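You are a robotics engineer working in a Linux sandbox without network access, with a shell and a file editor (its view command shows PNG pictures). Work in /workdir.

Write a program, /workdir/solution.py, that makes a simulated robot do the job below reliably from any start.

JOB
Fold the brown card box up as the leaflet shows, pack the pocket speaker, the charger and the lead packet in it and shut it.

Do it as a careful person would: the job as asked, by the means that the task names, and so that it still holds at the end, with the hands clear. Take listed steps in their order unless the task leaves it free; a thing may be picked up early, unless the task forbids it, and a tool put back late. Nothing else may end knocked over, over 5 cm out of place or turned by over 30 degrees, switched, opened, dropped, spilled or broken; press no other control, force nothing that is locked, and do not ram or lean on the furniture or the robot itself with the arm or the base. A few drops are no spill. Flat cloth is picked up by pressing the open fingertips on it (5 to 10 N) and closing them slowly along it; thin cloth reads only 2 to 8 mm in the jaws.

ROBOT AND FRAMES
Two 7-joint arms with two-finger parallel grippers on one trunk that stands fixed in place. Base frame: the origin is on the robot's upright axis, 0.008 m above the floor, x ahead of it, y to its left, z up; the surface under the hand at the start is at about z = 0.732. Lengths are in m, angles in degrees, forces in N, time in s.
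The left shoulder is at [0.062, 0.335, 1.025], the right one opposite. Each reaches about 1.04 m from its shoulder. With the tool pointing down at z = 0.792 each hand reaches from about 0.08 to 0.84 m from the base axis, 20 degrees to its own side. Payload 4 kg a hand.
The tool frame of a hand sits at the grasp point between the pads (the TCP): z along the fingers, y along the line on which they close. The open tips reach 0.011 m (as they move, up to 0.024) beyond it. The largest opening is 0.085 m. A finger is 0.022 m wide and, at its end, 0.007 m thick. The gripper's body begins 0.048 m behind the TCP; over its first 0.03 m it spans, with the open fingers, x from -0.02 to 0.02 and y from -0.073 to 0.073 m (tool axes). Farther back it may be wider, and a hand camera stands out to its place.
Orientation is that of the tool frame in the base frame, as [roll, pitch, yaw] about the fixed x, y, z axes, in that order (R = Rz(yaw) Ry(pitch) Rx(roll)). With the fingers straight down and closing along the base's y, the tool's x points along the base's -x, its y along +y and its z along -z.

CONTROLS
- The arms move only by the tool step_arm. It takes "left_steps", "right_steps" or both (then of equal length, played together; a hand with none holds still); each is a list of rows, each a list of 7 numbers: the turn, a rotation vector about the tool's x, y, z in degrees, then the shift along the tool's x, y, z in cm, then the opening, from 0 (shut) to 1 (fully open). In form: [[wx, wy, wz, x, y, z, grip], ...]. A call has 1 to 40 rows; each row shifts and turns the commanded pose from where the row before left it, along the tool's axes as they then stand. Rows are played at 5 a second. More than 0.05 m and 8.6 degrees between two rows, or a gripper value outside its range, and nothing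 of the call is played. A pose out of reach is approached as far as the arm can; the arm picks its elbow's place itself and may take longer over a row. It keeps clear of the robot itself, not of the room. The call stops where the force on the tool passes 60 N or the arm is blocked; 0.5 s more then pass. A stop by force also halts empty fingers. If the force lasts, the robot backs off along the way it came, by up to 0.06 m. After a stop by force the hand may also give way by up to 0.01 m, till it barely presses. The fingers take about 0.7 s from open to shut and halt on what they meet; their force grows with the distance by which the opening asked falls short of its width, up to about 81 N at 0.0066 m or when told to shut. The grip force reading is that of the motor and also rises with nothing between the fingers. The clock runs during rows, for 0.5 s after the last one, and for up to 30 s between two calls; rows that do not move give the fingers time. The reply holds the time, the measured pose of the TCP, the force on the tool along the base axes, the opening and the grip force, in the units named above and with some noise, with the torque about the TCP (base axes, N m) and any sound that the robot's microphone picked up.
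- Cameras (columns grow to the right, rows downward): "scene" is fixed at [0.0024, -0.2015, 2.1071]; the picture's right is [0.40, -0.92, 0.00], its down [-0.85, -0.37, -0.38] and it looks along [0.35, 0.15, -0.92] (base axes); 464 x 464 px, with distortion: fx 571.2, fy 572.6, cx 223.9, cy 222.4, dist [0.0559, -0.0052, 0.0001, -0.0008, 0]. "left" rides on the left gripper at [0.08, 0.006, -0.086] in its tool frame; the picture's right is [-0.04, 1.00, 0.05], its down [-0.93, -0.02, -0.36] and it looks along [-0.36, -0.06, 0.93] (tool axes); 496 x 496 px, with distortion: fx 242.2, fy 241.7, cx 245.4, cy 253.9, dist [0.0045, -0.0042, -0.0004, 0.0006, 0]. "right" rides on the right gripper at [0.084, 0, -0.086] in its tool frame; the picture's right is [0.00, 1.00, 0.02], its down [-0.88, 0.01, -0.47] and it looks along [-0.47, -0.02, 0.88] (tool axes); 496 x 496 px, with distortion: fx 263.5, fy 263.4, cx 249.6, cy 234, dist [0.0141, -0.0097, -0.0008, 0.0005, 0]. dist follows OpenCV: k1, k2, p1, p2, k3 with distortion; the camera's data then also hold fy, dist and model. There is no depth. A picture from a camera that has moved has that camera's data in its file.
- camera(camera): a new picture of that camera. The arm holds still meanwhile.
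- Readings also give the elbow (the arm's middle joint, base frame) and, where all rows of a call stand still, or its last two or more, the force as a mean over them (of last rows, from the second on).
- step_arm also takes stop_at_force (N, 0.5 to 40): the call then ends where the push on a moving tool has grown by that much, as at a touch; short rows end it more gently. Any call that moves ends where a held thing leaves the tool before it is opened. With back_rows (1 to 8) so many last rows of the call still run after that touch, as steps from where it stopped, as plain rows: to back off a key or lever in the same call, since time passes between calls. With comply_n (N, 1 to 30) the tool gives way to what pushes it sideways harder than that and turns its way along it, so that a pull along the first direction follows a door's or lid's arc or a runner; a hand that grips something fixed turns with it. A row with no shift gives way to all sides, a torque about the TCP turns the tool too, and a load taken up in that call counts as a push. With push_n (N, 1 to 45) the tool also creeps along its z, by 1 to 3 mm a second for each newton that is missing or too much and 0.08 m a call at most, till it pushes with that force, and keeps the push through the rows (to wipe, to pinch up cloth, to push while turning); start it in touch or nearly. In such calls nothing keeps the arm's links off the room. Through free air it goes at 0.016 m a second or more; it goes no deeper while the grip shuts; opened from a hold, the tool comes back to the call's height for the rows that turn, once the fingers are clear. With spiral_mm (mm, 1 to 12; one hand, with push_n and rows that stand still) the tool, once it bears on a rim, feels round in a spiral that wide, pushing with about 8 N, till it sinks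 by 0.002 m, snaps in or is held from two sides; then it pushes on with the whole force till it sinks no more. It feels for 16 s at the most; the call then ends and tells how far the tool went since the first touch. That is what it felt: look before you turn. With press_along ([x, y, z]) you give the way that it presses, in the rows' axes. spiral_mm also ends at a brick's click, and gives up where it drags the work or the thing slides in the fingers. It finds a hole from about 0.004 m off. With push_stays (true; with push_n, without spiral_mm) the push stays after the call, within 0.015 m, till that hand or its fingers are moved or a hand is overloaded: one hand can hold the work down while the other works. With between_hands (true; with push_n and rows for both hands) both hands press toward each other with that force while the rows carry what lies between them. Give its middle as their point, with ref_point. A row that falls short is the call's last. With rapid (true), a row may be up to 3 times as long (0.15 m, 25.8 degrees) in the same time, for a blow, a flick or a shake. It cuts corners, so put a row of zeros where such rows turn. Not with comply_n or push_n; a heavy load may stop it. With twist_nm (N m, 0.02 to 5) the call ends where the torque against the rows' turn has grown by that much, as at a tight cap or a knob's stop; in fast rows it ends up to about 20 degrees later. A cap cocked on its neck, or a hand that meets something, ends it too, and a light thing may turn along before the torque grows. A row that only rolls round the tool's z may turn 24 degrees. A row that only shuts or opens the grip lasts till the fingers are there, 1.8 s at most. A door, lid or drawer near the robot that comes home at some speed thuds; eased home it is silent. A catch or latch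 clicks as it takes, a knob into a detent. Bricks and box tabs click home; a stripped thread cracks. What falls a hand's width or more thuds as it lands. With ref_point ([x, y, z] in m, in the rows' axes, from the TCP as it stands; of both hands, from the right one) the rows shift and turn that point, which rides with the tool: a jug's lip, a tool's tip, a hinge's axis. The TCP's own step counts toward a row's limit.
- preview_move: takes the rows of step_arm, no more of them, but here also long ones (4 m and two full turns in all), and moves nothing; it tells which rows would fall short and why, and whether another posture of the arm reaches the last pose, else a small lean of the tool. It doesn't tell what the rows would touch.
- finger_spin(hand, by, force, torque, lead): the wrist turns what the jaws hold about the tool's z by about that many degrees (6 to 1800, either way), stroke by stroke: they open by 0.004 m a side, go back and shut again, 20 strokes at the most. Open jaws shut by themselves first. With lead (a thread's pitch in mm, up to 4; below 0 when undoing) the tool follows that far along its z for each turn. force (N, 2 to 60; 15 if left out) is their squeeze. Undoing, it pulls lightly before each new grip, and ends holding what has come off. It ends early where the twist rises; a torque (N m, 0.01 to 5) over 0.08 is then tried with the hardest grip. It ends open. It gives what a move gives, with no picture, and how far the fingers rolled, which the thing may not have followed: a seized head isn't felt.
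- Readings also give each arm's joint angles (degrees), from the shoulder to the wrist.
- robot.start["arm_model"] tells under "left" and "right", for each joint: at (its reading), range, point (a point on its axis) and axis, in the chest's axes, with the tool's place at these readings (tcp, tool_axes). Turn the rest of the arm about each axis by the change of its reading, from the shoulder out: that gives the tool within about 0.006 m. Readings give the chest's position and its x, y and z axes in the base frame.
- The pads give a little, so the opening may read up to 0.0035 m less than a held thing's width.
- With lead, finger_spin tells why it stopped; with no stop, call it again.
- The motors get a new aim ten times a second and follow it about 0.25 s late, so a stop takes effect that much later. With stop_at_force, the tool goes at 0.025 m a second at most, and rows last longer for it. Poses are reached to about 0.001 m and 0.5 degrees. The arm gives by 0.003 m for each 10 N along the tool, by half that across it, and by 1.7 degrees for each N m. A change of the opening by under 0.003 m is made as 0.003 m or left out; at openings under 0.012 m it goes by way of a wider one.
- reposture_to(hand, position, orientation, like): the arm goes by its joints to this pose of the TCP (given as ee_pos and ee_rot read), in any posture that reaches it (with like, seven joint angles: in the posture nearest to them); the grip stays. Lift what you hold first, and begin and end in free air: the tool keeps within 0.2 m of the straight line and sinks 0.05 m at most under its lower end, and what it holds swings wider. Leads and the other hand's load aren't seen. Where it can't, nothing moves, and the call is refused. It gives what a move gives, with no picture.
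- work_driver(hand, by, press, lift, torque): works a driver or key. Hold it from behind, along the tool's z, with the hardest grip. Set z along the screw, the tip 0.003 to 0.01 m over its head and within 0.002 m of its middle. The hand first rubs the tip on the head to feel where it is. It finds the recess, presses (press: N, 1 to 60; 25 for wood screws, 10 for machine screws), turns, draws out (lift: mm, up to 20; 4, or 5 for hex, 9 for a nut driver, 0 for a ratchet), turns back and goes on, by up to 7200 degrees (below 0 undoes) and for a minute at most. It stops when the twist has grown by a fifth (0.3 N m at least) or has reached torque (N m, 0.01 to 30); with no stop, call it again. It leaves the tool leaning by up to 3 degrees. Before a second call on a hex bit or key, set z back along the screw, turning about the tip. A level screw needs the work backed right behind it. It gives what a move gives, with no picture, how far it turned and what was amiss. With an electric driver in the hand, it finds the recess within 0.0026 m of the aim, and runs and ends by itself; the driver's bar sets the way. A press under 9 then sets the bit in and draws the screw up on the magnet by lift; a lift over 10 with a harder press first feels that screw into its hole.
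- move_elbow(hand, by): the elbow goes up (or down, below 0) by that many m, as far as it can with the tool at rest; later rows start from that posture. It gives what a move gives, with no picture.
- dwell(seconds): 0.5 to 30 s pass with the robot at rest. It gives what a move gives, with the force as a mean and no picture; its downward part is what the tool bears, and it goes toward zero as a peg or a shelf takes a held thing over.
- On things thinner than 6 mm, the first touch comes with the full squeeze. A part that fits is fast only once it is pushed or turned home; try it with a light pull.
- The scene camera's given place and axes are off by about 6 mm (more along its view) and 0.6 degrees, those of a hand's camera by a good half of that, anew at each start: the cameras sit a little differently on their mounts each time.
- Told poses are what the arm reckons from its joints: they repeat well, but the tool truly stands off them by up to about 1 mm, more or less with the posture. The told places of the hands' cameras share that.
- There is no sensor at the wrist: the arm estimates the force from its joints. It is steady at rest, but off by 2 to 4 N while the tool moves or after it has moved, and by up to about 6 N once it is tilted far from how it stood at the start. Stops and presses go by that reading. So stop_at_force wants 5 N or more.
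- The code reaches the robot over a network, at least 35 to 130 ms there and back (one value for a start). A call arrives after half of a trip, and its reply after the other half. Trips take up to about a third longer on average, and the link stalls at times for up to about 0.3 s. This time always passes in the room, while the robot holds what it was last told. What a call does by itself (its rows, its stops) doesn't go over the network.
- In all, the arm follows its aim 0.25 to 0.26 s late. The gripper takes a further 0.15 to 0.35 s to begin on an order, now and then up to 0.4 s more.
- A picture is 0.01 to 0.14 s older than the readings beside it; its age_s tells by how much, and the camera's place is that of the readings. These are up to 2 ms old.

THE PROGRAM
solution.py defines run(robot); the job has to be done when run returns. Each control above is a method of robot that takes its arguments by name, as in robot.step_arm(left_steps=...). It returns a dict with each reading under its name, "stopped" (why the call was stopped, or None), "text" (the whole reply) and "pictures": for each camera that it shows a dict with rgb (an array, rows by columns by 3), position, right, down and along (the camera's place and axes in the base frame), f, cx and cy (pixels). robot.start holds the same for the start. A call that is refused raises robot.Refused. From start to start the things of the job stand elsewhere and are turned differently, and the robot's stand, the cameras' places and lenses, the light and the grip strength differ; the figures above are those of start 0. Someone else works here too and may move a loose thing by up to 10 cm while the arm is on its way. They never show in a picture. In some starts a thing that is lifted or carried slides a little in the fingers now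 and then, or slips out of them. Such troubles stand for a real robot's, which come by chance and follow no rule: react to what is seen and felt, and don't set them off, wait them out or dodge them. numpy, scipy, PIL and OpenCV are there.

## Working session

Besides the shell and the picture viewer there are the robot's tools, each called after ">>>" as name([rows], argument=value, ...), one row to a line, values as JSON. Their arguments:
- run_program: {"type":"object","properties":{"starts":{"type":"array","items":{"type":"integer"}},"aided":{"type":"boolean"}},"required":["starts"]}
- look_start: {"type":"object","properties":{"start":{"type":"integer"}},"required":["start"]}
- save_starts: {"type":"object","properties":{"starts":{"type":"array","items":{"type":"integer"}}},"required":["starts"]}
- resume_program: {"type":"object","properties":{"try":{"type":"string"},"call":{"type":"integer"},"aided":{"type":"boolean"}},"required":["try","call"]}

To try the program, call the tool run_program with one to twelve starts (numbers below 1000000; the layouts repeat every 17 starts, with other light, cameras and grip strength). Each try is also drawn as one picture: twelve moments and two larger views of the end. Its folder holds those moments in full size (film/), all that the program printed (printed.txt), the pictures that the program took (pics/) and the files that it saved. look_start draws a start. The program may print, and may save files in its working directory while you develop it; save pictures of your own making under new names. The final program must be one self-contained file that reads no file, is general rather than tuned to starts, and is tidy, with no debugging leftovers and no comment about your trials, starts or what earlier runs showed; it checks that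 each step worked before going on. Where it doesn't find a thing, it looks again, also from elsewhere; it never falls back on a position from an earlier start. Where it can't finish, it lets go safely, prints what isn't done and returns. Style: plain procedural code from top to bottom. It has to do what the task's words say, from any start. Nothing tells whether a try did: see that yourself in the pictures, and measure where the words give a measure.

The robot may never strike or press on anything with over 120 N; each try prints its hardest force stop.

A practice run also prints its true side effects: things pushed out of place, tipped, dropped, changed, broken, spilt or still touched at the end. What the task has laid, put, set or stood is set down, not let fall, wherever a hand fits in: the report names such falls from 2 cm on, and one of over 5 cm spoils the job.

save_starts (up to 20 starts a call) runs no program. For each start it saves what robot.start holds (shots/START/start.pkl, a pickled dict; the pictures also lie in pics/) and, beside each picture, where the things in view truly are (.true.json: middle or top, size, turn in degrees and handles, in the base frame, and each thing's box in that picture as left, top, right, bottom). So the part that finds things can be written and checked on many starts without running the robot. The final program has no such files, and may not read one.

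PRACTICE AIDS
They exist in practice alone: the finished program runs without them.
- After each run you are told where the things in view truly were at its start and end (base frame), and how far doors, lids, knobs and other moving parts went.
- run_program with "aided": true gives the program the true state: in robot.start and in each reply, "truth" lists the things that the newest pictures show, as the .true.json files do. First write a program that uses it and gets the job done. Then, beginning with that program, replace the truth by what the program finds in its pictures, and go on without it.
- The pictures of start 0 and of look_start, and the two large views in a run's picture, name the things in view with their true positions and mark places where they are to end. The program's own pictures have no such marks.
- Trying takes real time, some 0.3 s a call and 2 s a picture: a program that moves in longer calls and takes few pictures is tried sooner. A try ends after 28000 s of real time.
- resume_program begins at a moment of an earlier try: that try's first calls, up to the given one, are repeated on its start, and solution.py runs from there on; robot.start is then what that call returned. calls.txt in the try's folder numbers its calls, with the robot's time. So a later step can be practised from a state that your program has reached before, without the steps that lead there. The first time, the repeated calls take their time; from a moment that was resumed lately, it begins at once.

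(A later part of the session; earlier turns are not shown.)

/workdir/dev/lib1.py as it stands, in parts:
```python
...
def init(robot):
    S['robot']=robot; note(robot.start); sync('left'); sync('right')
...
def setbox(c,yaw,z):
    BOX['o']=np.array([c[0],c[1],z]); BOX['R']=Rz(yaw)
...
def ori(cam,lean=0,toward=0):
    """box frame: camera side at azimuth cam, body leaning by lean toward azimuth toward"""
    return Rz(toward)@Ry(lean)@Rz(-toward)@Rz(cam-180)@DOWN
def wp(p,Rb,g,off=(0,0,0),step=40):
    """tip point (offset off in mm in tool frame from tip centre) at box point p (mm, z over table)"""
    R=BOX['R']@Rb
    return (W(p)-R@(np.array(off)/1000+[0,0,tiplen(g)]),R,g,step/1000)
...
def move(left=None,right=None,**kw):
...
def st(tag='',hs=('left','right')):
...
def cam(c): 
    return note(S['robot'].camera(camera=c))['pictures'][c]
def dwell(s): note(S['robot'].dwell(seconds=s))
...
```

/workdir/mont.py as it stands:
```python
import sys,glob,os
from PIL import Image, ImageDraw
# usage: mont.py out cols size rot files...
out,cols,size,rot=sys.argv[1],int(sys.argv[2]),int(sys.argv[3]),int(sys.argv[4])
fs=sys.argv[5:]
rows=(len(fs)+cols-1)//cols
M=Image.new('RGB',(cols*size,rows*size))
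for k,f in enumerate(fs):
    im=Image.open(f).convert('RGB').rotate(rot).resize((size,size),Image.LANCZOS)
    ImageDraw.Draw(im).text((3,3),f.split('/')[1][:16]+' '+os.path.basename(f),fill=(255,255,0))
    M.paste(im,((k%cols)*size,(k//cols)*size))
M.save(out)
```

>>> run_program(starts=[16], aided=true)

```text
start 16: the program ran to its end; ended at 22 s after 14 calls; force stops 0; side effects: speaker box is still touched; picture: runs/008_start16/film.png
truly, at the start (base frame, m): brown card box middle [0.505, 0.029, 0.738], turned -89.0 degrees; pocket speaker middle [0.451, 0.19, 0.747], turned -172.0 degrees; brown card box inside top [0.507, 0.029, 0.74], turned -89.0 degrees; charger middle [0.567, 0.191, 0.747], turned 15.0 degrees; lead packet middle [0.544, -0.208, 0.745], turned -114.0 degrees; brown card box right side middle [0.506, -0.08, 0.738], turned to 0.0 degrees (shut 90.0, open 0.0); brown card box right back ear middle [0.585, -0.079, 0.738], turned to 0.0 degrees (shut 90.0, open 0.0); brown card box right front ear middle [0.424, -0.08, 0.738], turned to -0.0 degrees (shut 90.0, open 0.0); brown card box right lid wing middle [0.662, -0.067, 0.738], turned to 0.0 degrees (shut 90.0, open 0.0); leaflet middle [0.786, -0.306, 0.869], turned -82.0 degrees; brown card box back wall middle [0.584, 0.03, 0.738], turned to -0.0 degrees (shut 90.0, open 0.0); brown card box front wall middle [0.426, 0.029, 0.738], turned to -0.0 degrees (shut 90.0, open 0.0); brown card box left side middle [0.504, 0.139, 0.738], turned to 0.0 degrees (shut 90.0, open 0.0); brown card box left front ear middle [0.422, 0.138, 0.738], turned to -0.0 degrees (shut 90.0, open 0.0); brown card box wall top middle [0.4, 0.028, 0.738], turned to -0.0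 degrees (shut 90.0, open 0.0); brown card box inner wall middle [0.374, 0.028, 0.738], turned to 0.0 degrees (shut 90.0, open 0.0)
truly, at the end (base frame, m): brown card box middle [0.505, 0.029, 0.738], turned -89.0 degrees; pocket speaker middle [0.451, 0.19, 0.747], turned -172.0 degrees; brown card box inside top [0.507, 0.029, 0.74], turned -89.0 degrees; charger middle [0.567, 0.191, 0.747], turned 15.0 degrees; lead packet middle [0.544, -0.208, 0.745], turned -114.0 degrees; brown card box right side middle [0.506, -0.08, 0.738], turned to 0.0 degrees (shut 90.0, open 0.0); brown card box back wall middle [0.584, 0.03, 0.738], turned to 0.0 degrees (shut 90.0, open 0.0); brown card box front wall middle [0.426, 0.029, 0.738], turned to -0.0 degrees (shut 90.0, open 0.0); brown card box right back ear middle [0.585, -0.079, 0.738], turned to 0.0 degrees (shut 90.0, open 0.0); brown card box right front ear middle [0.424, -0.08, 0.738], turned to 0.0 degrees (shut 90.0, open 0.0); brown card box left side middle [0.504, 0.139, 0.738], turned to 0.0 degrees (shut 90.0, open 0.0); brown card box wall top middle [0.4, 0.028, 0.738], turned to -0.0 degrees (shut 90.0, open 0.0); brown card box left back ear middle [0.583, 0.139, 0.738], turned to 0.0 degrees (shut 90.0, open 0.0); brown card box left front ear middle [0.422, 0.138, 0.738], turned to -0.0 degrees (shut 90.0, open 0.0); brown card box inner wall middle [0.374, 0.028, 0.738], turned to -0.0 degrees (shut 90.0, open 0.0); brown card box lid middle [0.658, 0.031, 0.738], turned to -0.0 degrees (shut 90.0, open 0.0)
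truly, parts that move: brown card box right side turns from 90 (shut) to 0 (open) degrees: 0 at the start, 0 to 7 on the way, 0 at the end; brown card box right back ear turns from 90 (shut) to 0 (open) degrees: 0 at the start, 0 to 0 on the way, 0 at the end; brown card box right front ear turns from 90 (shut) to 0 (open) degrees: -0 at the start, -0 to -0 on the way, 0 at the end; brown card box right lid wing turns from 90 (shut) to 0 (open) degrees: 0 at the start, 0 to 0 on the way, 0 at the end; brown card box back wall turns from 90 (shut) to 0 (open) degrees: -0 at the start, -0 to -0 on the way, 0 at the end; brown card box front wall turns from 90 (shut) to 0 (open) degrees: -0 at the start, -0 to -0 on the way, -0 at the end; brown card box left side turns from 90 (shut) to 0 (open) degrees: 0 at the start, 0 to 0 on the way, 0 at the end; brown card box left front ear turns from 90 (shut) to 0 (open) degrees: -0 at the start, -0 to -0 on the way, -0 at the end
  11.2 press          l:[-0.3  0.3  7.4] e[ 0.2 -0.3 -6.4] F[-1.3 -1.1 14.4] w0.0 r:[151.1   0.   15.7] e[-0.1 -0.  -0.7] F[-1.3  0.7  1.3] w0.0 | RS0 LS0 RFE-0 LFE-0 RBE0 LBE0 FW-0 WT-0 IW-0 BW0 LID-0 box[ 0. -0.  2.] -89.0 t0
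  12.6 135            l:[-0.3  0.3  7.4] e[ 0.2 -0.3 -6.4] F[-1.3 -1.3 14. ] w0.0 r:[146.3   0.3   1. ] e[-0.3 -0.3 -0.5] F[-0.3 -0.4  0.6] w0.0 | RS0 LS0 RFE-0 LFE-0 RBE0 LBE0 FW-0 WT-0 IW-0 BW0 LID-0 box[ 0. -0.  2.] -89.0 t0
  14.2 in             r:[142.1   0.3   0.8] e[-3.  -0.3 -0.3] F[ 4.2 -1.7  1.4] w0.0 | RS-0 LS0 RFE0 LFE-0 RBE0 LBE0 FW-0 WT-0 IW-0 BW0 LID-0 box[ 0. -0.  2.] -89.0 t0
  15.2 a5             r:[142.1   0.2   3.5] e[-3.1 -0.2  0.3] F[ 3.7 -0.8 -0.1] w0.0 | RS4 LS0 RFE0 LFE-0 RBE0 LBE0 FW-0 WT-0 IW-0 BW0 LID-0 box[ 0. -0.  2.] -89.0 t0
  16.2 a10            r:[141.9   0.2   5.7] e[-3.4 -0.3  1.3] F[ 3.  -0.3  0.3] w0.0 | RS7 LS0 RFE0 LFE-0 RBE0 LBE0 FW-0 WT-0 IW-0 BW0 LID-0 box[ 0. -0.  2.] -89.0 t0
  17.4 a20            r:[136.5   0.6  14. ] e[-0.1 -0.5 -0.6] F[-0.2  0.6  2.3] w0.0 | RS-0 LS0 RFE0 LFE-0 RBE0 LBE0 FW-0 WT-0 IW-0 BW0 LID-0 box[ 0. -0.  2.] -89.0 t0
  18.4 a30            r:[133.5   0.2  19.8] e[-0.6 -0.1 -0.8] F[-1.   1.2 -0.2] w0.0 | RS-0 LS0 RFE0 LFE-0 RBE0 LBE0 FW-0 WT-0 IW-0 BW0 LID-0 box[ 0. -0.  2.] -89.0 t0
  19.5 a40            r:[129.4   0.8  25.2] e[-0.7 -0.8 -0.9] F[0.  1.2 0. ] w0.0 | RS-0 LS0 RFE0 LFE-0 RBE0 LBE0 FW-0 WT-0 IW-0 BW0 LID-0 box[ 0. -0.  2.] -89.0 t0
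  20.5 a50            r:[123.2   0.7  28.5] e[-0.4 -0.5 -0.5] F[-0.6  0.4 -0.2] w0.0 | RS-0 LS0 RFE0 LFE-0 RBE0 LBE0 FW-0 WT-0 IW-0 BW0 LID-0 box[ 0. -0.  2.] -89.0 t0
  21.5 a60            r:[116.2   0.2  30.5] e[-0.3 -0.2 -0.9] F[-1.6 -2.  -0.7] w0.0 | RS0 LS0 RFE0 LFE-0 RBE0 LBE0 FW-0 WT-0 IW-0 BW0 LID-0 box[ 0. -0.  2.] -89.0 t0
```

```bash
cd /workdir && P=$(ls -d runs/* | tail -1); cat $P/printed.txt | sed 's/ [LR][SFB]E\?-\?0//g' | cut -c1-250
```

```text
  11.2 press          l:[-0.3  0.3  7.4] e[ 0.2 -0.3 -6.4] F[-1.3 -1.1 14.4] w0.0 r:[151.1   0.   15.7] e[-0.1 -0.  -0.7] F[-1.3  0.7  1.3] w0.0 | FW-0 WT-0 IW-0 BW0 LID-0 box[ 0. -0.  2.] -89.0 t0
  12.6 135            l:[-0.3  0.3  7.4] e[ 0.2 -0.3 -6.4] F[-1.3 -1.3 14. ] w0.0 r:[146.3   0.3   1. ] e[-0.3 -0.3 -0.5] F[-0.3 -0.4  0.6] w0.0 | FW-0 WT-0 IW-0 BW0 LID-0 box[ 0. -0.  2.] -89.0 t0
  14.2 in             r:[142.1   0.3   0.8] e[-3.  -0.3 -0.3] F[ 4.2 -1.7  1.4] w0.0 | FW-0 WT-0 IW-0 BW0 LID-0 box[ 0. -0.  2.] -89.0 t0
  15.2 a5             r:[142.1   0.2   3.5] e[-3.1 -0.2  0.3] F[ 3.7 -0.8 -0.1] w0.0 | RS4 FW-0 WT-0 IW-0 BW0 LID-0 box[ 0. -0.  2.] -89.0 t0
  16.2 a10            r:[141.9   0.2   5.7] e[-3.4 -0.3  1.3] F[ 3.  -0.3  0.3] w0.0 | RS7 FW-0 WT-0 IW-0 BW0 LID-0 box[ 0. -0.  2.] -89.0 t0
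  17.4 a20            r:[136.5   0.6  14. ] e[-0.1 -0.5 -0.6] F[-0.2  0.6  2.3] w0.0 | FW-0 WT-0 IW-0 BW0 LID-0 box[ 0. -0.  2.] -89.0 t0
  18.4 a30            r:[133.5   0.2  19.8] e[-0.6 -0.1 -0.8] F[-1.   1.2 -0.2] w0.0 | FW-0 WT-0 IW-0 BW0 LID-0 box[ 0. -0.  2.] -89.0 t0
  19.5 a40            r:[129.4   0.8  25.2] e[-0.7 -0.8 -0.9] F[0.  1.2 0. ] w0.0 | FW-0 WT-0 IW-0 BW0 LID-0 box[ 0. -0.  2.] -89.0 t0
  20.5 a50            r:[123.2   0.7  28.5] e[-0.4 -0.5 -0.5] F[-0.6  0.4 -0.2] w0.0 | FW-0 WT-0 IW-0 BW0 LID-0 box[ 0. -0.  2.] -89.0 t0
  21.5 a60            r:[116.2   0.2  30.5] e[-0.3 -0.2 -0.9] F[-1.6 -2.  -0.7] w0.0 | FW-0 WT-0 IW-0 BW0 LID-0 box[ 0. -0.  2.] -89.0 t0
```

```bash
cd /workdir && cat dev/lib1.py > solution.py; cat >> solution.py <<'EOF'
def run(robot):
    init(robot)
    setbox((0.505,0.0293),-89.4,0.7364)
    RL=ori(180,25,180)
    RR=ori(0,0,0)
    O=(-11,0,0)
    move(left=[wp((-200,-50,300),ori(0),0),wp((-200,-50,300),ori(90),0)],right=[wp((200,-50,300),ori(180),0),wp((200,-50,300),ori(90),0)])
    move(left=[wp((-20,0,120),RL,0)],right=[wp((140,0,120),RR,0,O)])
    move(left=[wp((10,0,15),RL,0)],right=[wp((140,0,15),RR,0,O)])
    move(left=[wp((10,0,-4),RL,0,step=4)]); st('press')
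    z=-0.3
    move(right=[wp((135,0,z),RR,0,O,step=4)]); st('135')
    cam('right')
    move(right=[wp((123.5,0,z),RR,0,O,step=2)]); st('in',['right'])
    def arc(a,r,d=0,step=3):
        R=ori(0,np.clip((a-60)/2,0,25),0)
        a=np.radians(a)
        return wp((86.5+r*np.cos(a)+d*np.sin(a),0,z+r*np.sin(a)-d*np.cos(a)),R,0,O,step=step)
    for a,r in ((5,37),(10,37),(15,37),(20,37),(30,37),(40,37),(50,37),(60,37)):
        move(right=[arc(a,r)]); st('a'+str(a),['right'])
    last=60
    if TR['right side']['now']<10: return
    for a in (70,90,105,120,135):
        move(right=[arc(b,36,d=1.5,step=8) for b in np.arange(last,a+1,5)]); st('a'+str(a),['right'])
        last=a-60
        move(right=[arc(b,36,d=1.5,step=8) for b in np.arange(a,last-1,-10)]); st('  rel',['right'])
        dwell(5); st('  5s',[])
    dwell(30); st('  30s',[])
    dwell(30); st('  30s',[])
    cam('right'); cam('left'); st()
    print(' '*3000)
EOF
```

```text
(no output)
```

>>> run_program(starts=[16], aided=true)

```text
start 16: the program ran to its end; ended at 142 s after 34 calls; force stops 0; side effects: speaker box is still touched; speaker box right side is still touched; picture: runs/009_start16/film.png
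truly, at the start (base frame, m): brown card box middle [0.505, 0.029, 0.738], turned -89.0 degrees; pocket speaker middle [0.451, 0.19, 0.747], turned -172.0 degrees; brown card box inside top [0.507, 0.029, 0.74], turned -89.0 degrees; charger middle [0.567, 0.191, 0.747], turned 15.0 degrees; lead packet middle [0.544, -0.208, 0.745], turned -114.0 degrees; brown card box right side middle [0.506, -0.08, 0.738], turned to 0.0 degrees (shut 90.0, open 0.0); brown card box right back ear middle [0.585, -0.079, 0.738], turned to 0.0 degrees (shut 90.0, open 0.0); brown card box right front ear middle [0.424, -0.08, 0.738], turned to -0.0 degrees (shut 90.0, open 0.0); brown card box right lid wing middle [0.662, -0.067, 0.738], turned to 0.0 degrees (shut 90.0, open 0.0); leaflet middle [0.786, -0.306, 0.869], turned -82.0 degrees; brown card box back wall middle [0.584, 0.03, 0.738], turned to -0.0 degrees (shut 90.0, open 0.0); brown card box front wall middle [0.426, 0.029, 0.738], turned to -0.0 degrees (shut 90.0, open 0.0); brown card box left side middle [0.504, 0.139, 0.738], turned to 0.0 degrees (shut 90.0, open 0.0); brown card box left front ear middle [0.422, 0.138, 0.738], turned to -0.0 degrees (shut 90.0, open 0.0); brown card box wall top middle [0.4, 0.028, 0.738], turned to -0.0 degrees (shut 90.0, open 0.0); brown card box inner wall middle [0.374, 0.028, 0.738], turned to 0.0 degrees (shut 90.0, open 0.0)
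truly, at the end (base frame, m): brown card box middle [0.506, 0.029, 0.738], turned -89.0 degrees; pocket speaker middle [0.451, 0.19, 0.747], turned -172.0 degrees; brown card box inside top [0.508, 0.029, 0.74], turned -89.0 degrees; lead packet middle [0.544, -0.208, 0.745], turned -114.0 degrees; brown card box right side middle [0.507, -0.063, 0.76], turned to 75.3 degrees (shut 90.0, open 0.0); brown card box back wall middle [0.585, 0.03, 0.738], turned to 0.0 degrees (shut 90.0, open 0.0); brown card box front wall middle [0.427, 0.028, 0.738], turned to -0.0 degrees (shut 90.0, open 0.0); brown card box right back ear middle [0.586, -0.062, 0.76], turned to -0.4 degrees (shut 90.0, open 0.0); brown card box right front ear middle [0.425, -0.064, 0.76], turned to -0.4 degrees (shut 90.0, open 0.0); brown card box wall top middle [0.401, 0.028, 0.738], turned to -0.0 degrees (shut 90.0, open 0.0); brown card box left side middle [0.505, 0.138, 0.738], turned to 0.0 degrees (shut 90.0, open 0.0); brown card box inner wall middle [0.376, 0.028, 0.738], turned to 0.0 degrees (shut 90.0, open 0.0); brown card box left front ear middle [0.423, 0.137, 0.738], turned to -0.0 degrees (shut 90.0, open 0.0); brown card box lid middle [0.659, 0.031, 0.738], turned to -0.0 degrees (shut 90.0, open 0.0); brown card box right lid wing middle [0.663, -0.067, 0.738], turned to 0.0 degrees (shut 90.0, open 0.0); brown card box left lid wing middle [0.661, 0.129, 0.738], turned to 0.0 degrees (shut 90.0, open 0.0)
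truly, parts that move: brown card box right side turns from 90 (shut) to 0 (open) degrees: 0 at the start, 0 to 134.4 on the way, 75.3 at the end; brown card box right back ear turns from 90 (shut) to 0 (open) degrees: 0 at the start, -0.4 to 0 on the way, -0.4 at the end; brown card box right front ear turns from 90 (shut) to 0 (open) degrees: -0 at the start, -0.4 to -0 on the way, -0.4 at the end; brown card box right lid wing turns from 90 (shut) to 0 (open) degrees: 0 at the start, 0 to 0 on the way, 0 at the end; brown card box back wall turns from 90 (shut) to 0 (open) degrees: -0 at the start, -0 to -0 on the way, 0 at the end; brown card box front wall turns from 90 (shut) to 0 (open) degrees: -0 at the start, -0 to -0 on the way, -0 at the end; brown card box left side turns from 90 (shut) to 0 (open) degrees: 0 at the start, 0 to 0 on the way, 0 at the end; brown card box left front ear turns from 90 (shut) to 0 (open) degrees: -0 at the start, -0 to -0 on the way, -0 at the end
```

```bash
cd /workdir && P=$(ls -d runs/* | tail -1); cat $P/printed.txt | sed 's/ [A-Z]\{2,3\}-\?0//g' | cut -c1-250
```

```text
  12.1 press          l:[9.7 0.1 7.1] e[  0.3  -0.1 -11.1] F[-2.5 -4.7 20.7] w0.0 r:[149.8  -0.2  15.7] e[ 1.2  0.2 -0.7] F[-0.8  0.4  1. ] w0.0 | box[ 0. -0.  2.] -89.0 t0
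  14.5 135            l:[9.7 0.2 7.1] e[  0.3  -0.2 -11.1] F[-2.7 -4.7 20.9] w0.0 r:[145.4   1.1  -0.1] e[ 0.6 -1.1 -0.2] F[-1.3 -0.3  1.9] w0.0 | box[ 0. -0.  2.] -89.0 t0
  16.5 in             r:[142.3   1.    0.1] e[-7.5 -1.  -0.4] F[ 8.5 -1.   3.9] w0.0 | box[ 0. -0.  2.] -89.0 t0
  17.5 a5             r:[142.1   0.8   1.9] e[-7.5 -0.8  1. ] F[7.8 0.9 1.5] w0.0 | RS2 box[ 0. -0.  2.] -89.0 t0
  18.5 a10            r:[142.3   1.    4.2] e[-8.  -1.   1.9] F[9.6 1.8 0.9] w0.0 | RS5 box[ 0. -0.  2.] -89.0 t0
  19.6 a15            r:[141.6   0.8   7.5] e[-8.1 -0.8  1.8] F[ 9.4  0.8 -1.6] w0.0 | RS9 box[ 0. -0.  2.] -89.0 t0
  20.6 a20            r:[141.2   0.9  10. ] e[-8.5 -0.9  2.4] F[9.3 0.6 0. ] w0.0 | RS13 box[ 0. -0.  2.] -89.0 t0
  21.8 a30            r:[139.2   1.1  16.6] e[-9.3 -1.1  1.6] F[10.7 -0.6 -0.2] w0.0 | RS22 box[ 0. -0.  2.] -89.0 t0
  23.0 a40            r:[136.2   0.8  23.3] e[-10.   -0.9   0.2] F[11.1 -0.9  2.8] w0.0 | RS31 box[-1.  0.  2.] -89.0 t0
  24.3 a50            r:[131.3   1.2  30.1] e[-9.6 -1.2 -2. ] F[12.2 -1.4  7.4] w0.0 | RS42 box[-1.  0.  2.] -89.0 t0
  25.5 a60            r:[125.5   1.1  35.5] e[-9.2 -1.2 -3.7] F[14.2 -2.4 11.3] w0.0 | RS52 box[-1.  0.  2.] -89.0 t0
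  26.7 a70            r:[113.8   1.6  32.1] e[-2.5 -1.6 -0. ] F[3.4 1.6 1.7] w0.0 | RS69 box[-1.  0.  2.] -89.0 t0
  28.7   rel          r:[139.2   1.4   5.6] e[-5.8 -1.2 -1.1] F[ 7.6 -0.7  4.8] w0.0 | RS22 box[-1.  0.  2.] -89.0 t0
  34.4   5s           | RS22 box[-1.  0.  2.] -89.0 t0
  38.4 a90            r:[99.8  0.6 32.6] e[-1.1 -0.6  0.3] F[ 2.1  0.3 -0.5] w0.0 | RS87 box[-1.  0.  2.] -89.0 t0
  40.4   rel          r:[130.1   0.9  15.7] e[-0.6 -0.7  0.7] F[-0.1  1.   1. ] w0.0 | RS45 box[-1.  0.  2.] -89.0 t0
  46.0   5s           | RS45 box[-1.  0.  2.] -89.0 t0
  49.9 a105           r:[90.4  0.9 31.3] e[-1.5 -0.9 -0.6] F[ 1.6 -1.1  1.1] w0.0 | RS102 box[-1.  0.  2.] -89.0 t0
  51.9   rel          r:[124.1   0.5  24.5] e[-0.1 -0.5 -0.4] F[-1.1 -0.4  1. ] w0.0 | RS55 box[-1.  0.  2.] -89.0 t0
  57.5   5s           | RS55 box[-1.  1.  2.] -89.0 t0
  61.4 a120           r:[81.4  1.1 28.1] e[-1.7 -0.9 -1.1] F[2.4 1.3 0.6] w0.0 | RS117 box[0. 1. 2.] -89.0 t0
  63.4   rel          r:[117.7   0.9  30.4] e[-0.9 -0.9 -0.3] F[-1.7 -0.2  0.8] w0.0 | RS65 box[0. 1. 2.] -89.0 t0
  69.0   5s           | RS65 box[0. 1. 2.] -89.0 t0
  72.8 a135           r:[72.7  1.  22.7] e[-0.7 -0.8 -1.1] F[0.9 0.2 2. ] w0.0 | RS134 box[0. 1. 2.] -89.0 t0
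  74.8   rel          r:[109.3   0.9  33.6] e[-1.1 -0.8 -0.9] F[-1.  -0.4 -0.5] w0.0 | RS75 box[0. 1. 2.] -89.0 t0
  80.5   5s           | RS75 box[0. 1. 2.] -89.0 t0
 111.1   30s          | RS75 box[0. 1. 2.] -89.0 t0
 141.7   30s          | RS75 box[0. 1. 2.] -89.0 t0
 141.7                l:[10.2  1.3  7.1] e[ -0.2  -1.2 -11.1] F[-1.2 -2.9 19.7] w0.0 r:[109.1   0.8  33.4] e[-0.9 -0.7 -0.7] F[-0.9 -0.3  0.1] w0.0 | RS75 box[0. 1. 2.] -89.0 t0
                                                                                                                                                                                                                                                          
```

```bash
cd /workdir && cat runs/009_start16/calls.txt | sed -n 14,24p; cat dev/lib1.py > solution.py; cat >> solution.py <<'EOF'
def run(robot):
    init(robot)
    setbox((0.505,0.0293),-89.4,0.7364)
    O=(-11,0,0); z=0
    def arc(a,r,d=0,step=3):
        R=ori(0,np.clip((a-60)/2,0,25),0)
        a=np.radians(a)
        return wp((86.5+r*np.cos(a)+d*np.sin(a),0,z+r*np.sin(a)-d*np.cos(a)),R,0,O,step=step)
    st('start')
    last=90
    move(right=[arc(b,36,d=1.5,step=8) for b in (80,70,60)])
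    move(right=[wp((140,0,6),ori(0),0,O,step=8)]); st('  rel',['right'])
    dwell(10); st('  10s',[])
    for a,hold in ((90,0),(90,20),(105,0),(120,0),(135,0),(135,20),(150,0),(165,0),(165,20),(175,0)):
        a0=max(20,TR['right side']['now']-10)
        move(right=[arc(b,36,d=1.5,step=8) for b in np.linspace(a0,a,16)]); st('a'+str(a),['right'])
        if hold: dwell(hold); st('  held',['right'])
        move(right=[arc(b,36,d=1.5,step=8) for b in np.arange(a,59,-10)])
        move(right=[wp((140,0,6),ori(0),0,O,step=8)]); st('  rel',['right'])
        dwell(10); st('  10s',[])
    dwell(30); st('  30s',[])
    dwell(30); st('  30s',[])
    print(' '*3000)
EOF
```

```text
14 24.3 s step_arm
15 25.5 s step_arm
16 26.7 s step_arm
17 28.7 s step_arm
18 34.4 s dwell
19 38.4 s step_arm
20 40.4 s step_arm
21 46.0 s dwell
22 49.9 s step_arm
23 51.9 s step_arm
24 57.5 s dwell
```

>>> resume_program(try="009_start16", call=19, aided=true)

```text
start 16: the program ran to its end; ended at 370 s after 48 calls; force stops 0; side effects: speaker box is still touched; picture: runs/010_start16/film.png
truly, at the start (base frame, m): brown card box middle [0.505, 0.029, 0.738], turned -89.0 degrees; pocket speaker middle [0.451, 0.19, 0.747], turned -172.0 degrees; brown card box inside top [0.507, 0.029, 0.74], turned -89.0 degrees; charger middle [0.567, 0.191, 0.747], turned 15.0 degrees; lead packet middle [0.544, -0.208, 0.745], turned -114.0 degrees; brown card box right side middle [0.506, -0.08, 0.738], turned to 0.0 degrees (shut 90.0, open 0.0); brown card box right back ear middle [0.585, -0.079, 0.738], turned to 0.0 degrees (shut 90.0, open 0.0); brown card box right front ear middle [0.424, -0.08, 0.738], turned to -0.0 degrees (shut 90.0, open 0.0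); brown card box right lid wing middle [0.662, -0.067, 0.738], turned to 0.0 degrees (shut 90.0, open 0.0); leaflet middle [0.786, -0.306, 0.869], turned -82.0 degrees; brown card box back wall middle [0.584, 0.03, 0.738], turned to -0.0 degrees (shut 90.0, open 0.0); brown card box front wall middle [0.426, 0.029, 0.738], turned to -0.0 degrees (shut 90.0, open 0.0); brown card box left side middle [0.504, 0.139, 0.738], turned to 0.0 degrees (shut 90.0, open 0.0); brown card box left front ear middle [0.422, 0.138, 0.738], turned to -0.0 degrees (shut 90.0, open 0.0); brown card box wall top middle [0.4, 0.028, 0.738], turned to -0.0 degrees (shut 90.0, open 0.0); brown card box inner wall middle [0.374, 0.028, 0.738], turned to 0.0 degrees (shut 90.0, open 0.0)
truly, at the end (base frame, m): brown card box middle [0.507, 0.029, 0.738], turned -89.0 degrees; pocket speaker middle [0.451, 0.19, 0.747], turned -172.0 degrees; brown card box inside top [0.509, 0.029, 0.74], turned -89.0 degrees; charger middle [0.567, 0.191, 0.747], turned 15.0 degrees; lead packet middle [0.544, -0.208, 0.745], turned -114.0 degrees; brown card box right side middle [0.509, -0.056, 0.761], turned to 93.9 degrees (shut 90.0, open 0.0); brown card box back wall middle [0.587, 0.03, 0.738], turned to 0.0 degrees (shut 90.0, open 0.0); brown card box front wall middle [0.428, 0.028, 0.738], turned to -0.0 degrees (shut 90.0, open 0.0); brown card box right front ear middle [0.433, -0.075, 0.762], turned to -37.8 degrees (shut 90.0, open 0.0); brown card box right back ear middle [0.582, -0.071, 0.762], turned to -37.8 degrees (shut 90.0, open 0.0); brown card box wall top middle [0.402, 0.027, 0.738], turned to -0.0 degrees (shut 90.0, open 0.0); brown card box left side middle [0.506,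 0.138, 0.738], turned to 0.0 degrees (shut 90.0, open 0.0); brown card box inner wall middle [0.377, 0.027, 0.738], turned to 0.0 degrees (shut 90.0, open 0.0); brown card box left back ear middle [0.584, 0.139, 0.738], turned to 0.0 degrees (shut 90.0, open 0.0); brown card box left front ear middle [0.424, 0.137, 0.738], turned to -0.0 degrees (shut 90.0, open 0.0); brown card box lid middle [0.661, 0.031, 0.738], turned to -0.0 degrees (shut 90.0, open 0.0)
truly, parts that move: brown card box right side turns from 90 (shut) to 0 (open) degrees: 0 at the start, 0 to 158.3 on the way, 93.9 at the end; brown card box right back ear turns from 90 (shut) to 0 (open) degrees: 0 at the start, -70.1 to 0 on the way, -37.8 at the end; brown card box right front ear turns from 90 (shut) to 0 (open) degrees: -0 at the start, -70.1 to -0 on the way, -37.8 at the end; brown card box right lid wing turns from 90 (shut) to 0 (open) degrees: 0 at the start, 0 to 0 on the way, 0 at the end; brown card box back wall turns from 90 (shut) to 0 (open) degrees: -0 at the start, -0 to -0 on the way, 0 at the end; brown card box front wall turns from 90 (shut) to 0 (open) degrees: -0 at the start, -0 to -0 on the way, -0 at the end; brown card box left side turns from 90 (shut) to 0 (open) degrees: 0 at the start, 0 to 0 on the way, 0 at the end; brown card box left front ear turns from 90 (shut) to 0 (open) degrees: -0 at the start, -0 to -0 on the way, -0 at the end
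```

```bash
cd /workdir && P=$(ls -d runs/* | tail -1); cat $P/printed.txt | sed 's/ [A-Z]\{2,3\}-\?0//g' | cut -c1-250
```

```text
  38.4 start          l:[9.5 0.5 7. ] e[0. 0. 0.] F[-2.9 -4.3 21. ] w0.0 r:[99.6  0.6 32.6] e[0. 0. 0.] F[ 2.1  0.3 -0.5] w0.0 | RS87 box[-1.  0.  2.] -89.0 t0
  41.6   rel          r:[150.1   0.5   6.3] e[ 0.7 -0.4 -0.3] F[-1.8  0.1  1.8] w0.0 | RS42 box[-1.  0.  2.] -89.0 t0
  52.2   10s          | RS42 box[-1.  0.  2.] -89.0 t0
  56.6 a90            r:[99.2  0.4 33.4] e[-0.6 -0.3 -0.2] F[ 3.3 -0.7  0.2] w0.0 | RS88 box[0. 1. 2.] -89.0 t0
  59.9   rel          r:[149.9  -0.5   5.3] e[1.  0.5 0.7] F[-0.9  0.9  0.4] w0.0 | RS45 box[0. 1. 2.] -89.0 t0
  70.5   10s          | RS45 box[0. 1. 2.] -89.0 t0
  75.0 a90            r:[99.7  0.5 33.5] e[-1.1 -0.6 -0.3] F[ 1.8  1.5 -0.9] w0.0 | RS88 box[0. 1. 2.] -89.0 t0
  95.6   held         r:[99.6  0.6 33.5] e[-1.  -0.7 -0.3] F[ 1.7  1.7 -0.8] w0.0 | RS88 box[0. 1. 2.] -89.0 t0
  98.8   rel          r:[150.7  -0.4   5. ] e[0.2 0.3 1. ] F[-1.5  0.3  1.9] w0.0 | RS51 box[0. 1. 2.] -89.0 t0
 109.5   10s          | RS51 box[0. 1. 2.] -89.0 t0
 113.9 a105           r:[89.1  0.4 30.6] e[-0.3 -0.4  0.4] F[1.2 1.6 0.6] w0.0 | RS105 box[0. 1. 2.] -89.0 t0
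 117.3   rel          r:[150.5  -0.2   5.3] e[0.4 0.2 0.7] F[-2.5  0.3  1.8] w0.0 | RS55 box[0. 1. 2.] -89.0 t0
 128.0   10s          | RS55 box[0. 1. 2.] -89.0 t0
 132.6 a120           r:[80.6  0.3 27.5] e[-0.9 -0.3 -0.2] F[3.5 0.7 1.1] w0.0 | RS120 box[0. 1. 2.] -89.0 t0
 136.4   rel          r:[150.4  -0.4   4.8] e[0.5 0.4 1.2] F[-1.1  0.3  1.4] w0.0 | RS62 box[0. 1. 2.] -89.0 t0
 147.1   10s          | RS62 box[0. 1. 2.] -89.0 t0
 151.7 a135           r:[73.5  0.5 22.3] e[-1.4 -0.5 -0.4] F[4.1 0.6 2.2] w0.0 | RS135 RFE-1 RBE-1 box[0. 1. 2.] -89.0 t0
 155.7   rel          r:[150.9   0.    5. ] e[-0. -0.  1.] F[-2.7  0.5  1.3] w0.0 | RS69 RFE-1 RBE-1 box[0. 1. 2.] -89.0 t0
 166.4   10s          | RS69 RFE-1 RBE-1 box[0. 1. 2.] -89.0 t0
 171.3 a135           r:[72.9  0.3 22.4] e[-1.  -0.2 -0.4] F[ 3.2 -1.8  1.5] w0.0 | RS135 RFE-2 RBE-2 box[0. 1. 2.] -89.0 t0
 191.9   held         r:[72.8  0.5 22.3] e[-0.9 -0.4 -0.3] F[ 2.9 -1.4  1.5] w0.0 | RS135 RFE-2 RBE-2 box[0. 2. 2.] -89.0 t0
 196.0   rel          r:[150.9  -0.3   5.3] e[-0.   0.3  0.7] F[-0.1  0.6  0.6] w0.0 | RS80 RFE-1 RBE-1 box[0. 2. 2.] -89.0 t0
 206.6   10s          | RS80 RFE-1 RBE-1 box[0. 2. 2.] -89.0 t0
 211.4 a150           r:[70.1  0.6 18.7] e[-4.2 -0.6 -4. ] F[10.  -3.9 10.4] w0.0 | RS142 RFE-14 RBE-14 box[0. 2. 2.] -89.0 t0
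 215.9   rel          r:[151.4  -0.2   4.8] e[-0.5  0.3  1.2] F[-0.6 -0.7  1.5] w0.0 | RS82 RFE-5 RBE-5 box[0. 2. 2.] -89.0 t0
 226.5   10s          | RS82 RFE-5 RBE-5 box[0. 2. 2.] -89.0 t0
 231.3 a165           r:[68.   0.4 15. ] e[-6.1 -0.3 -8.8] F[13.2 -6.4 19.9] w0.0 | RS149 RFE-34 RBE-34 box[0. 2. 2.] -89.0 t0
 236.0   rel          r:[152.1   0.2   4.6] e[-1.2 -0.2  1.4] F[-0.6  0.8  2. ] w0.0 | RS86 RFE-25 RBE-25 box[0. 2. 2.] -89.0 t0
 246.6   10s          | RS86 RFE-25 RBE-25 box[0. 2. 2.] -89.0 t0
 251.7 a165           r:[66.2 -0.1 12.5] e[-4.2  0.1 -6.4] F[ 8.2 -4.8 15.4] w0.0 | RS155 RFE-56 RBE-56 box[0. 2. 2.] -89.0 t0
 272.3   held         r:[65.8  0.2 11.9] e[-3.7 -0.2 -5.8] F[ 7.  -3.7 14.3] w0.0 | RS156 RFE-65 RBE-65 box[0. 2. 2.] -89.0 t0
 277.1   rel          r:[151.5   0.2   4.7] e[-0.6 -0.1  1.3] F[-1.   0.5  0.2] w0.0 | RS93 RFE-36 RBE-36 box[0. 2. 2.] -89.0 t0
 287.7   10s          | RS93 RFE-36 RBE-36 box[0. 2. 2.] -89.0 t0
 292.7 a175           r:[65.3 -0.2 11.3] e[ -4.5   0.2 -11.3] F[10.1 -7.4 25.7] w0.0 | RS158 RFE-70 RBE-70 box[0. 2. 2.] -89.0 t0
 297.6   rel          r:[151.9  -0.3   4.9] e[-1.   0.4  1.1] F[-1.8 -0.2  1.2] w0.0 | RS94 RFE-38 RBE-38 box[0. 2. 2.] -89.0 t0
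 308.2   10s          | RS94 RFE-38 RBE-38 box[0. 2. 2.] -89.0 t0
 338.8   30s          | RS94 RFE-38 RBE-38 box[0. 2. 2.] -89.0 t0
 369.4   30s          | RS94 RFE-38 RBE-38 box[0. 2. 2.] -89.0 t0
                                                                                                                                                                                                                                                          
```

```bash
cd /workdir
cat > dev/lib2.py <<'EOF'
import numpy as np, time
from scipy.spatial.transform import Rotation as Rot
np.set_printoptions(suppress=True,linewidth=200)
S={}; CMD={}; BOX={}; TR={}
HAND={-1:'left',1:'right'}
def Rz(a): return Rot.from_euler('z',a,degrees=True).as_matrix()
def Ry(a): return Rot.from_euler('y',a,degrees=True).as_matrix()
def Rx(a): return Rot.from_euler('x',a,degrees=True).as_matrix()
def sin(a): return np.sin(np.radians(a))
def cos(a): return np.cos(np.radians(a))
def vec(*a): return np.array(a,float)
DOWN=np.diag([1.,-1,-1])
def note(r):
    for k,v in r.items():
        if k!='pictures': S[k]=v
    if r.get('truth'):
        TR.clear()
        for t in r['truth']: TR[t['name'].replace('brown card box ','')]=t
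    extra=[l for l in r['text'].split('\n') if not l.startswith(('clock','left_','right_','chest','left joints','right joints','taken')) and 'as much as was asked' not in l]
    if extra: print('   >>',extra)
    return r
def pose(h):
    return np.array(S[h+'_ee_pos'])*1000, Rot.from_euler('xyz',S[h+'_ee_rot'],degrees=True).as_matrix()
def sync(h):
    p,R=pose(h); CMD[h]=(p,R,CMD[h][2] if h in CMD else min(85,S[h+'_grip_width']*1000))
def init(robot):
    S['robot']=robot; note(robot.start); sync('left'); sync('right')
def tiplen(w):
    return 10.6-44+np.sqrt(57.5**2-(w/2-5.7)**2)
def setbox(c,yaw,z):
    BOX['o']=vec(c[0],c[1],z); BOX['R']=Rz(yaw); BOX['yaw']=yaw
def truebox(z=None):
    if 'brown card box' not in TR: cam('scene')
    b=TR['brown card box']; c=np.array(b['centre'])*1000
    setbox(c,b['yaw'],BOX['o'][2] if z is None else z)
def W(p): return BOX['o']+BOX['R']@np.array(p,float)
def B(p): return BOX['R'].T@(np.array(p)-BOX['o'])
def ori(cam,lean=0,toward=None):
    if toward is None: toward=cam
    return Rz(toward)@Ry(lean)@Rz(cam-toward)@DOWN
def wp(p,Rb,w=0,off=(0,0,0),step=40):
    R=BOX['R']@Rb
    return (W(p)-R@(np.array(off)+[0,0,tiplen(w)]),R,w,step)
def tipat(h,off=(0,0,0)):
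    p,R=pose(h); return B(p+R@(np.array(off)+[0,0,tiplen(S[h+'_grip_width']*1000)]))
def nrows(a,b):
    rv=Rot.from_matrix(a[1].T@b[1]).as_rotvec()
    return int(max(1,np.ceil(np.linalg.norm(b[0]-a[0])/b[3]-1e-6),np.ceil(np.degrees(np.linalg.norm(rv))/8.4)))
def move(paths,**kw):
    rows={h:[] for h in paths}; cur={h:CMD[h] for h in paths}; trail={h:[] for h in paths}
    for i in range(max(len(p) for p in paths.values())):
        nxt={h:p[min(i,len(p)-1)] for h,p in paths.items()}
        n=max(nrows(cur[h],nxt[h]) for h in paths)
        for h in paths:
            (p0,R0,g0),(p1,R1,g1)=cur[h][:3],nxt[h][:3]
            rv=Rot.from_matrix(R0.T@R1).as_rotvec(); R=R0
            for k in range(1,n+1):
                g=g0+(g1-g0)*k/n
                rows[h].append([float(x) for x in (*np.degrees(rv/n),*(R.T@(p1-p0)/n/10),min(1,max(0,g/85)))]); R=R@Rot.from_rotvec(rv/n).as_matrix()
                trail[h].append((p0+(p1-p0)*k/n,R,g))
        cur=nxt
    N=len(next(iter(rows.values())))
    for i in range(0,N,40):
        r=note(S['robot'].step_arm(**{h+'_steps':rows[h][i:i+40] for h in rows},**kw))
        S['calls']=S.get('calls',0)+1
        for h in rows: CMD[h]=trail[h][min(N,i+40)-1]
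        if r['stopped'] or 'out of reach' in r['text']:
            for h in HAND.values(): sync(h)
            if 'stop_at_force' not in kw: raise Stop()
            break
    return r
class Stop(Exception): pass
def trim(*hs):
    for h in hs or HAND.values():
        p,R=pose(h); pc,Rc,w=CMD[h]
        CMD[h]=(pc+0.4*(p-pc),Rc@Rot.from_rotvec(0.4*Rot.from_matrix(Rc.T@R).as_rotvec()).as_matrix(),w)
def up(h,d,w=None):
    p,R,w0=CMD[h]; return (p+[0,0,d],R,w0 if w is None else w,30)
SH={'right side':'RS','left side':'LS','right front ear':'RFE','left front ear':'LFE','right back ear':'RBE','left back ear':'LBE','front wall':'FW','wall top':'WT','inner wall':'IW','back wall':'BW','lid':'LID','right lid wing':'RW','left lid wing':'LW','lid flap':'FL'}
def st(tag='',hs=('left','right')):
    s=f"{S.get('calls',0):3d} {S['clock']:6.1f} {tag:10s}"
    f=lambda v:' '.join(f'{x:.1f}' for x in v)
    for h in hs:
        p,R=pose(h)
        s+=f" {h[0].upper()}[{f(tipat(h))}] e[{f(BOX['R'].T@(CMD[h][0]-p))}] F[{f(BOX['R'].T@np.array(S[h+'_force']))}] w{S[h+'_grip_width']*1000:.1f}/{S[h+'_grasp_force']:.0f}"
    s+=' | '+' '.join(f"{v}{TR[k]['now']:.0f}" for k,v in SH.items() if k in TR and abs(TR[k]['now'])>0.5)
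    b=TR.get('brown card box')
    if b: s+=f" box[{f(B(np.array(b['centre'])*1000))}] {b['yaw']} t{b['tilt']}"
    print(s)
def cam(c):
    S['calls']=S.get('calls',0)+1
    return note(S['robot'].camera(camera=c))['pictures'][c]
def dwell(s):
    S['calls']=S.get('calls',0)+1
    note(S['robot'].dwell(seconds=s))
def unwind():
    paths={}
    for s,h in HAND.items():
        sign=np.sign(S[h+'_joint angles'][6])*s
        p=CMD[h][0]; q=vec(430,-s*200+BOX['o'][1],BOX['o'][2]+300)
        paths[h]=[((p+q)/2,Rz(90*sign)@DOWN,85,40),(q,DOWN,85,40)]
    move(paths); trim()
def run(robot):
    init(robot)
    try: main()
    except Stop: st('STOP')
    print(' '*3000)
EOF
cat dev/lib2.py > solution.py; cat >> solution.py <<'EOF'
def main():
    truebox(749)
    unwind(); st(); print(S['left_joint angles'],S['right_joint angles'])
    move({'left':[wp((0,0,40),ori(90),80)],'right':[wp((280,-50,300),ori(90),80)]}); trim()
    move({'left':[wp((0,0,-10),ori(90),80,step=3)]},stop_at_force=5); st('touch')
    z=tipat('left')[2]
    cam('left')
    move({'left':[wp((0,0,z-2),ori(90),80,step=3)]}); st('press')
    move({'left':[wp((-30,0,z-2),ori(90),80,step=8)]}); st('drag')
    move({'left':[wp((-30,0,z-2),ori(90-a),80,step=8) for a in range(0,31,3)]}); st('turn')
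    move({'left':[up('left',20)]}); truebox()
    move({'left':[wp((0,79,20),ori(90),80)]})
    move({'left':[wp((0,79,z-2),ori(90),80,step=3)]}); st('press')
    move({'left':[wp((0,79,z-2),ori(90+a),80,step=8) for a in range(0,31,3)]}); st('turn')
    move({'left':[up('left',20)]}); truebox()
    move({'left':[wp((-109,0,20),ori(170),80)]})
    move({'left':[wp((-109,0,z-2),ori(170),80,step=3)]}); st('press')
    move({'left':[wp((-109,0,z-2),ori(170-a),80,step=8) for a in range(0,22,3)]}); st('turn')
EOF
cat > last.sh <<'EOF'
P=$(ls -d /workdir/runs/* | tail -1); echo $P; grep -v '^ *$' $P/printed.txt | cut -c1-${1:-260}; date
cd /workdir; P=$(ls -d runs/* | tail -1); F=$(ls $P/pics/*.png | grep -v /000_ | tail -${2:-8}); [ -n "$F" ] && python3 mont.py tmp/a.png 4 400 0 $F
EOF
```

```text
(no output)
```

>>> run_program(starts=[1], aided=true)

```text
start 1: the program ran to its end; ended at 30 s after 15 calls; force stops 0; side effects: speaker box is still touched; speaker box left side is still touched; picture: runs/011_start1/film.png
truly, at the start (base frame, m): brown card box middle [0.501, -0.023, 0.75], turned -72.0 degrees; pocket speaker middle [0.687, 0.281, 0.759], turned -144.0 degrees; brown card box inside top [0.503, -0.022, 0.752], turned -72.0 degrees; charger middle [0.509, -0.279, 0.759], turned -149.0 degrees; lead packet middle [0.613, 0.22, 0.759], turned 75.0 degrees; brown card box right front ear middle [0.457, -0.152, 0.75], turned to -0.0 degrees (shut 90.0, open 0.0); brown card box right side middle [0.535, -0.127, 0.75], turned to 0.0 degrees (shut 90.0, open 0.0); brown card box right back ear middle [0.609, -0.102, 0.75], turned to 0.0 degrees (shut 90.0, open 0.0); brown card box front wall middle [0.426, -0.047, 0.75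], turned to -0.0 degrees (shut 90.0, open 0.0); brown card box wall top middle [0.401, -0.055, 0.75], turned to -0.0 degrees (shut 90.0, open 0.0); brown card box inner wall middle [0.377, -0.063, 0.75], turned to -0.0 degrees (shut 90.0, open 0.0); brown card box back wall middle [0.576, 0.001, 0.75], turned to -0.0 degrees (shut 90.0, open 0.0); brown card box right lid wing middle [0.679, -0.068, 0.75], turned to 0.0 degrees (shut 90.0, open 0.0); leaflet middle [0.766, -0.371, 0.882], turned -87.0 degrees; brown card box lid middle [0.647, 0.024, 0.75], turned to -0.0 degrees (shut 90.0, open 0.0); brown card box left back ear middle [0.542, 0.105, 0.75], turned to 0.0 degrees (shut 90.0, open 0.0)
truly, at the end (base frame, m): brown card box middle [0.487, -0.006, 0.75], turned -76.0 degrees; pocket speaker middle [0.687, 0.281, 0.759], turned -144.0 degrees; brown card box inside top [0.488, -0.006, 0.752], turned -76.0 degrees; charger middle [0.509, -0.279, 0.759], turned -149.0 degrees; lead packet middle [0.613, 0.22, 0.759], turned 75.0 degrees; brown card box left side middle [0.46, 0.099, 0.75], turned to -0.0 degrees (shut 90.0, open 0.0); brown card box left front ear middle [0.38, 0.079, 0.75], turned to 0.0 degrees (shut 90.0, open 0.0); brown card box left back ear middle [0.536, 0.119, 0.75], turned to 0.0 degrees (shut 90.0, open 0.0); brown card box front wall middle [0.41, -0.026, 0.75], turned to 0.0 degrees (shut 90.0, open 0.0); brown card box back wall middle [0.564, 0.013, 0.75], turned to -0.0 degrees (shut 90.0, open 0.0); brown card box wall top middle [0.385, -0.033, 0.75], turned to -0.0 degrees (shut 90.0, open 0.0); brown card box left lid wing middle [0.613, 0.128, 0.75], turned to 0.0 degrees (shut 90.0, open 0.0); brown card box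 inner wall middle [0.36, -0.039, 0.75], turned to -0.0 degrees (shut 90.0, open 0.0); brown card box lid middle [0.635, 0.032, 0.75], turned to 0.0 degrees (shut 90.0, open 0.0); brown card box right side middle [0.514, -0.112, 0.75], turned to 0.0 degrees (shut 90.0, open 0.0); brown card box right front ear middle [0.435, -0.132, 0.75], turned to 0.0 degrees (shut 90.0, open 0.0)
truly, parts that move: brown card box right front ear turns from 90 (shut) to 0 (open) degrees: -0 at the start, -0 to -0 on the way, 0 at the end; brown card box right side turns from 90 (shut) to 0 (open) degrees: 0 at the start, 0 to 0 on the way, 0 at the end; brown card box right back ear turns from 90 (shut) to 0 (open) degrees: 0 at the start, 0 to 0 on the way, 0 at the end; brown card box front wall turns from 90 (shut) to 0 (open) degrees: -0 at the start, -0 to -0 on the way, 0 at the end; brown card box wall top turns from 90 (shut) to 0 (open) degrees: -0 at the start, -0 to -0 on the way, -0 at the end; brown card box inner wall turns from 90 (shut) to 0 (open) degrees: -0 at the start, -0 to -0 on the way, -0 at the end; brown card box back wall turns from 90 (shut) to 0 (open) degrees: -0 at the start, -0 to -0 on the way, -0 at the end; brown card box right lid wing turns from 90 (shut) to 0 (open) degrees: 0 at the start, 0 to 0 on the way, 0 at the end
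```

```bash
cd /workdir && bash last.sh
```

```text
/workdir/runs/011_start1
  1    5.0            L[-213.0 -5.6 289.9] e[0.5 -0.1 -0.4] F[-3.3 -0.3 -1.5] w85.1/0 R[168.5 -128.9 288.6] e[-0.1 -0.2 0.4] F[0.2 0.9 0.8] w85.1/0 |  box[0.0 0.0 1.0] -72.0 t0
[-2.2, 15.8, -32.4, 90.0, 8.9, 76.8, -31.2] [5.2, 11.6, -13.2, 93.5, 2.7, 75.0, -19.1]
  3   11.2 touch      L[0.7 -0.6 3.5] e[0.0 0.0 0.0] F[-1.9 -3.6 3.4] w79.4/1 R[280.1 -50.1 299.0] e[0.0 0.0 0.0] F[-2.3 -0.7 2.2] w81.3/0 |  box[0.0 0.0 1.0] -72.0 t0
  5   12.1 press      L[0.6 -0.3 3.5] e[-0.6 0.4 -2.1] F[-2.7 -2.7 5.2] w79.7/0 R[280.1 -50.1 299.1] e[0.0 0.0 -0.1] F[-2.3 -0.7 2.2] w81.3/0 |  box[0.0 0.0 1.0] -72.0 t0
  6   13.4 drag       L[-29.7 0.8 3.3] e[-0.3 -0.7 -1.9] F[2.7 -1.2 4.5] w79.7/1 R[280.1 -50.1 299.0] e[0.0 0.0 0.0] F[-2.4 -0.8 2.2] w81.3/0 |  box[-17.4 1.4 1.0] -73.0 t0
  7   16.2 turn       L[-29.8 0.4 3.2] e[-0.1 -0.3 -1.8] F[-0.5 -0.4 4.3] w79.7/1 R[280.1 -50.1 299.1] e[0.0 0.0 -0.1] F[-2.3 -0.8 2.2] w81.3/0 |  box[-17.7 0.5 1.0] -73.0 t0
 10   20.4 press      L[0.3 79.0 3.5] e[-0.3 0.0 -2.1] F[-1.8 -0.7 4.8] w79.7/1 R[299.6 -45.6 299.1] e[0.0 0.0 -0.1] F[-1.7 -0.0 1.8] w81.3/0 |  box[0.0 0.0 1.0] -73.0 t0
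 11   23.2 turn       L[0.1 79.3 3.5] e[-0.2 -0.2 -2.1] F[-1.9 -2.8 5.4] w79.7/2 R[299.5 -45.6 299.1] e[0.1 -0.0 -0.1] F[-1.7 -0.0 1.8] w81.3/0 |  box[3.9 -4.3 1.0] -72.0 t0
 14   28.0 press      L[-109.0 0.5 3.5] e[0.0 -0.4 -2.1] F[-3.1 -0.6 7.6] w79.7/1 R[294.9 -46.5 299.0] e[0.0 0.0 0.0] F[-1.5 0.3 1.7] w81.3/0 |  box[0.0 0.0 1.0] -72.0 t0
 15   30.2 turn       L[-108.3 0.0 3.4] e[-0.7 0.0 -2.0] F[1.0 -2.1 7.8] w79.7/1 R[294.9 -46.5 299.1] e[0.0 0.0 -0.1] F[-1.4 0.3 1.7] w81.3/0 |  box[-4.7 -4.8 1.0] -75.0 t0
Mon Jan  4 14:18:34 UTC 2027
```

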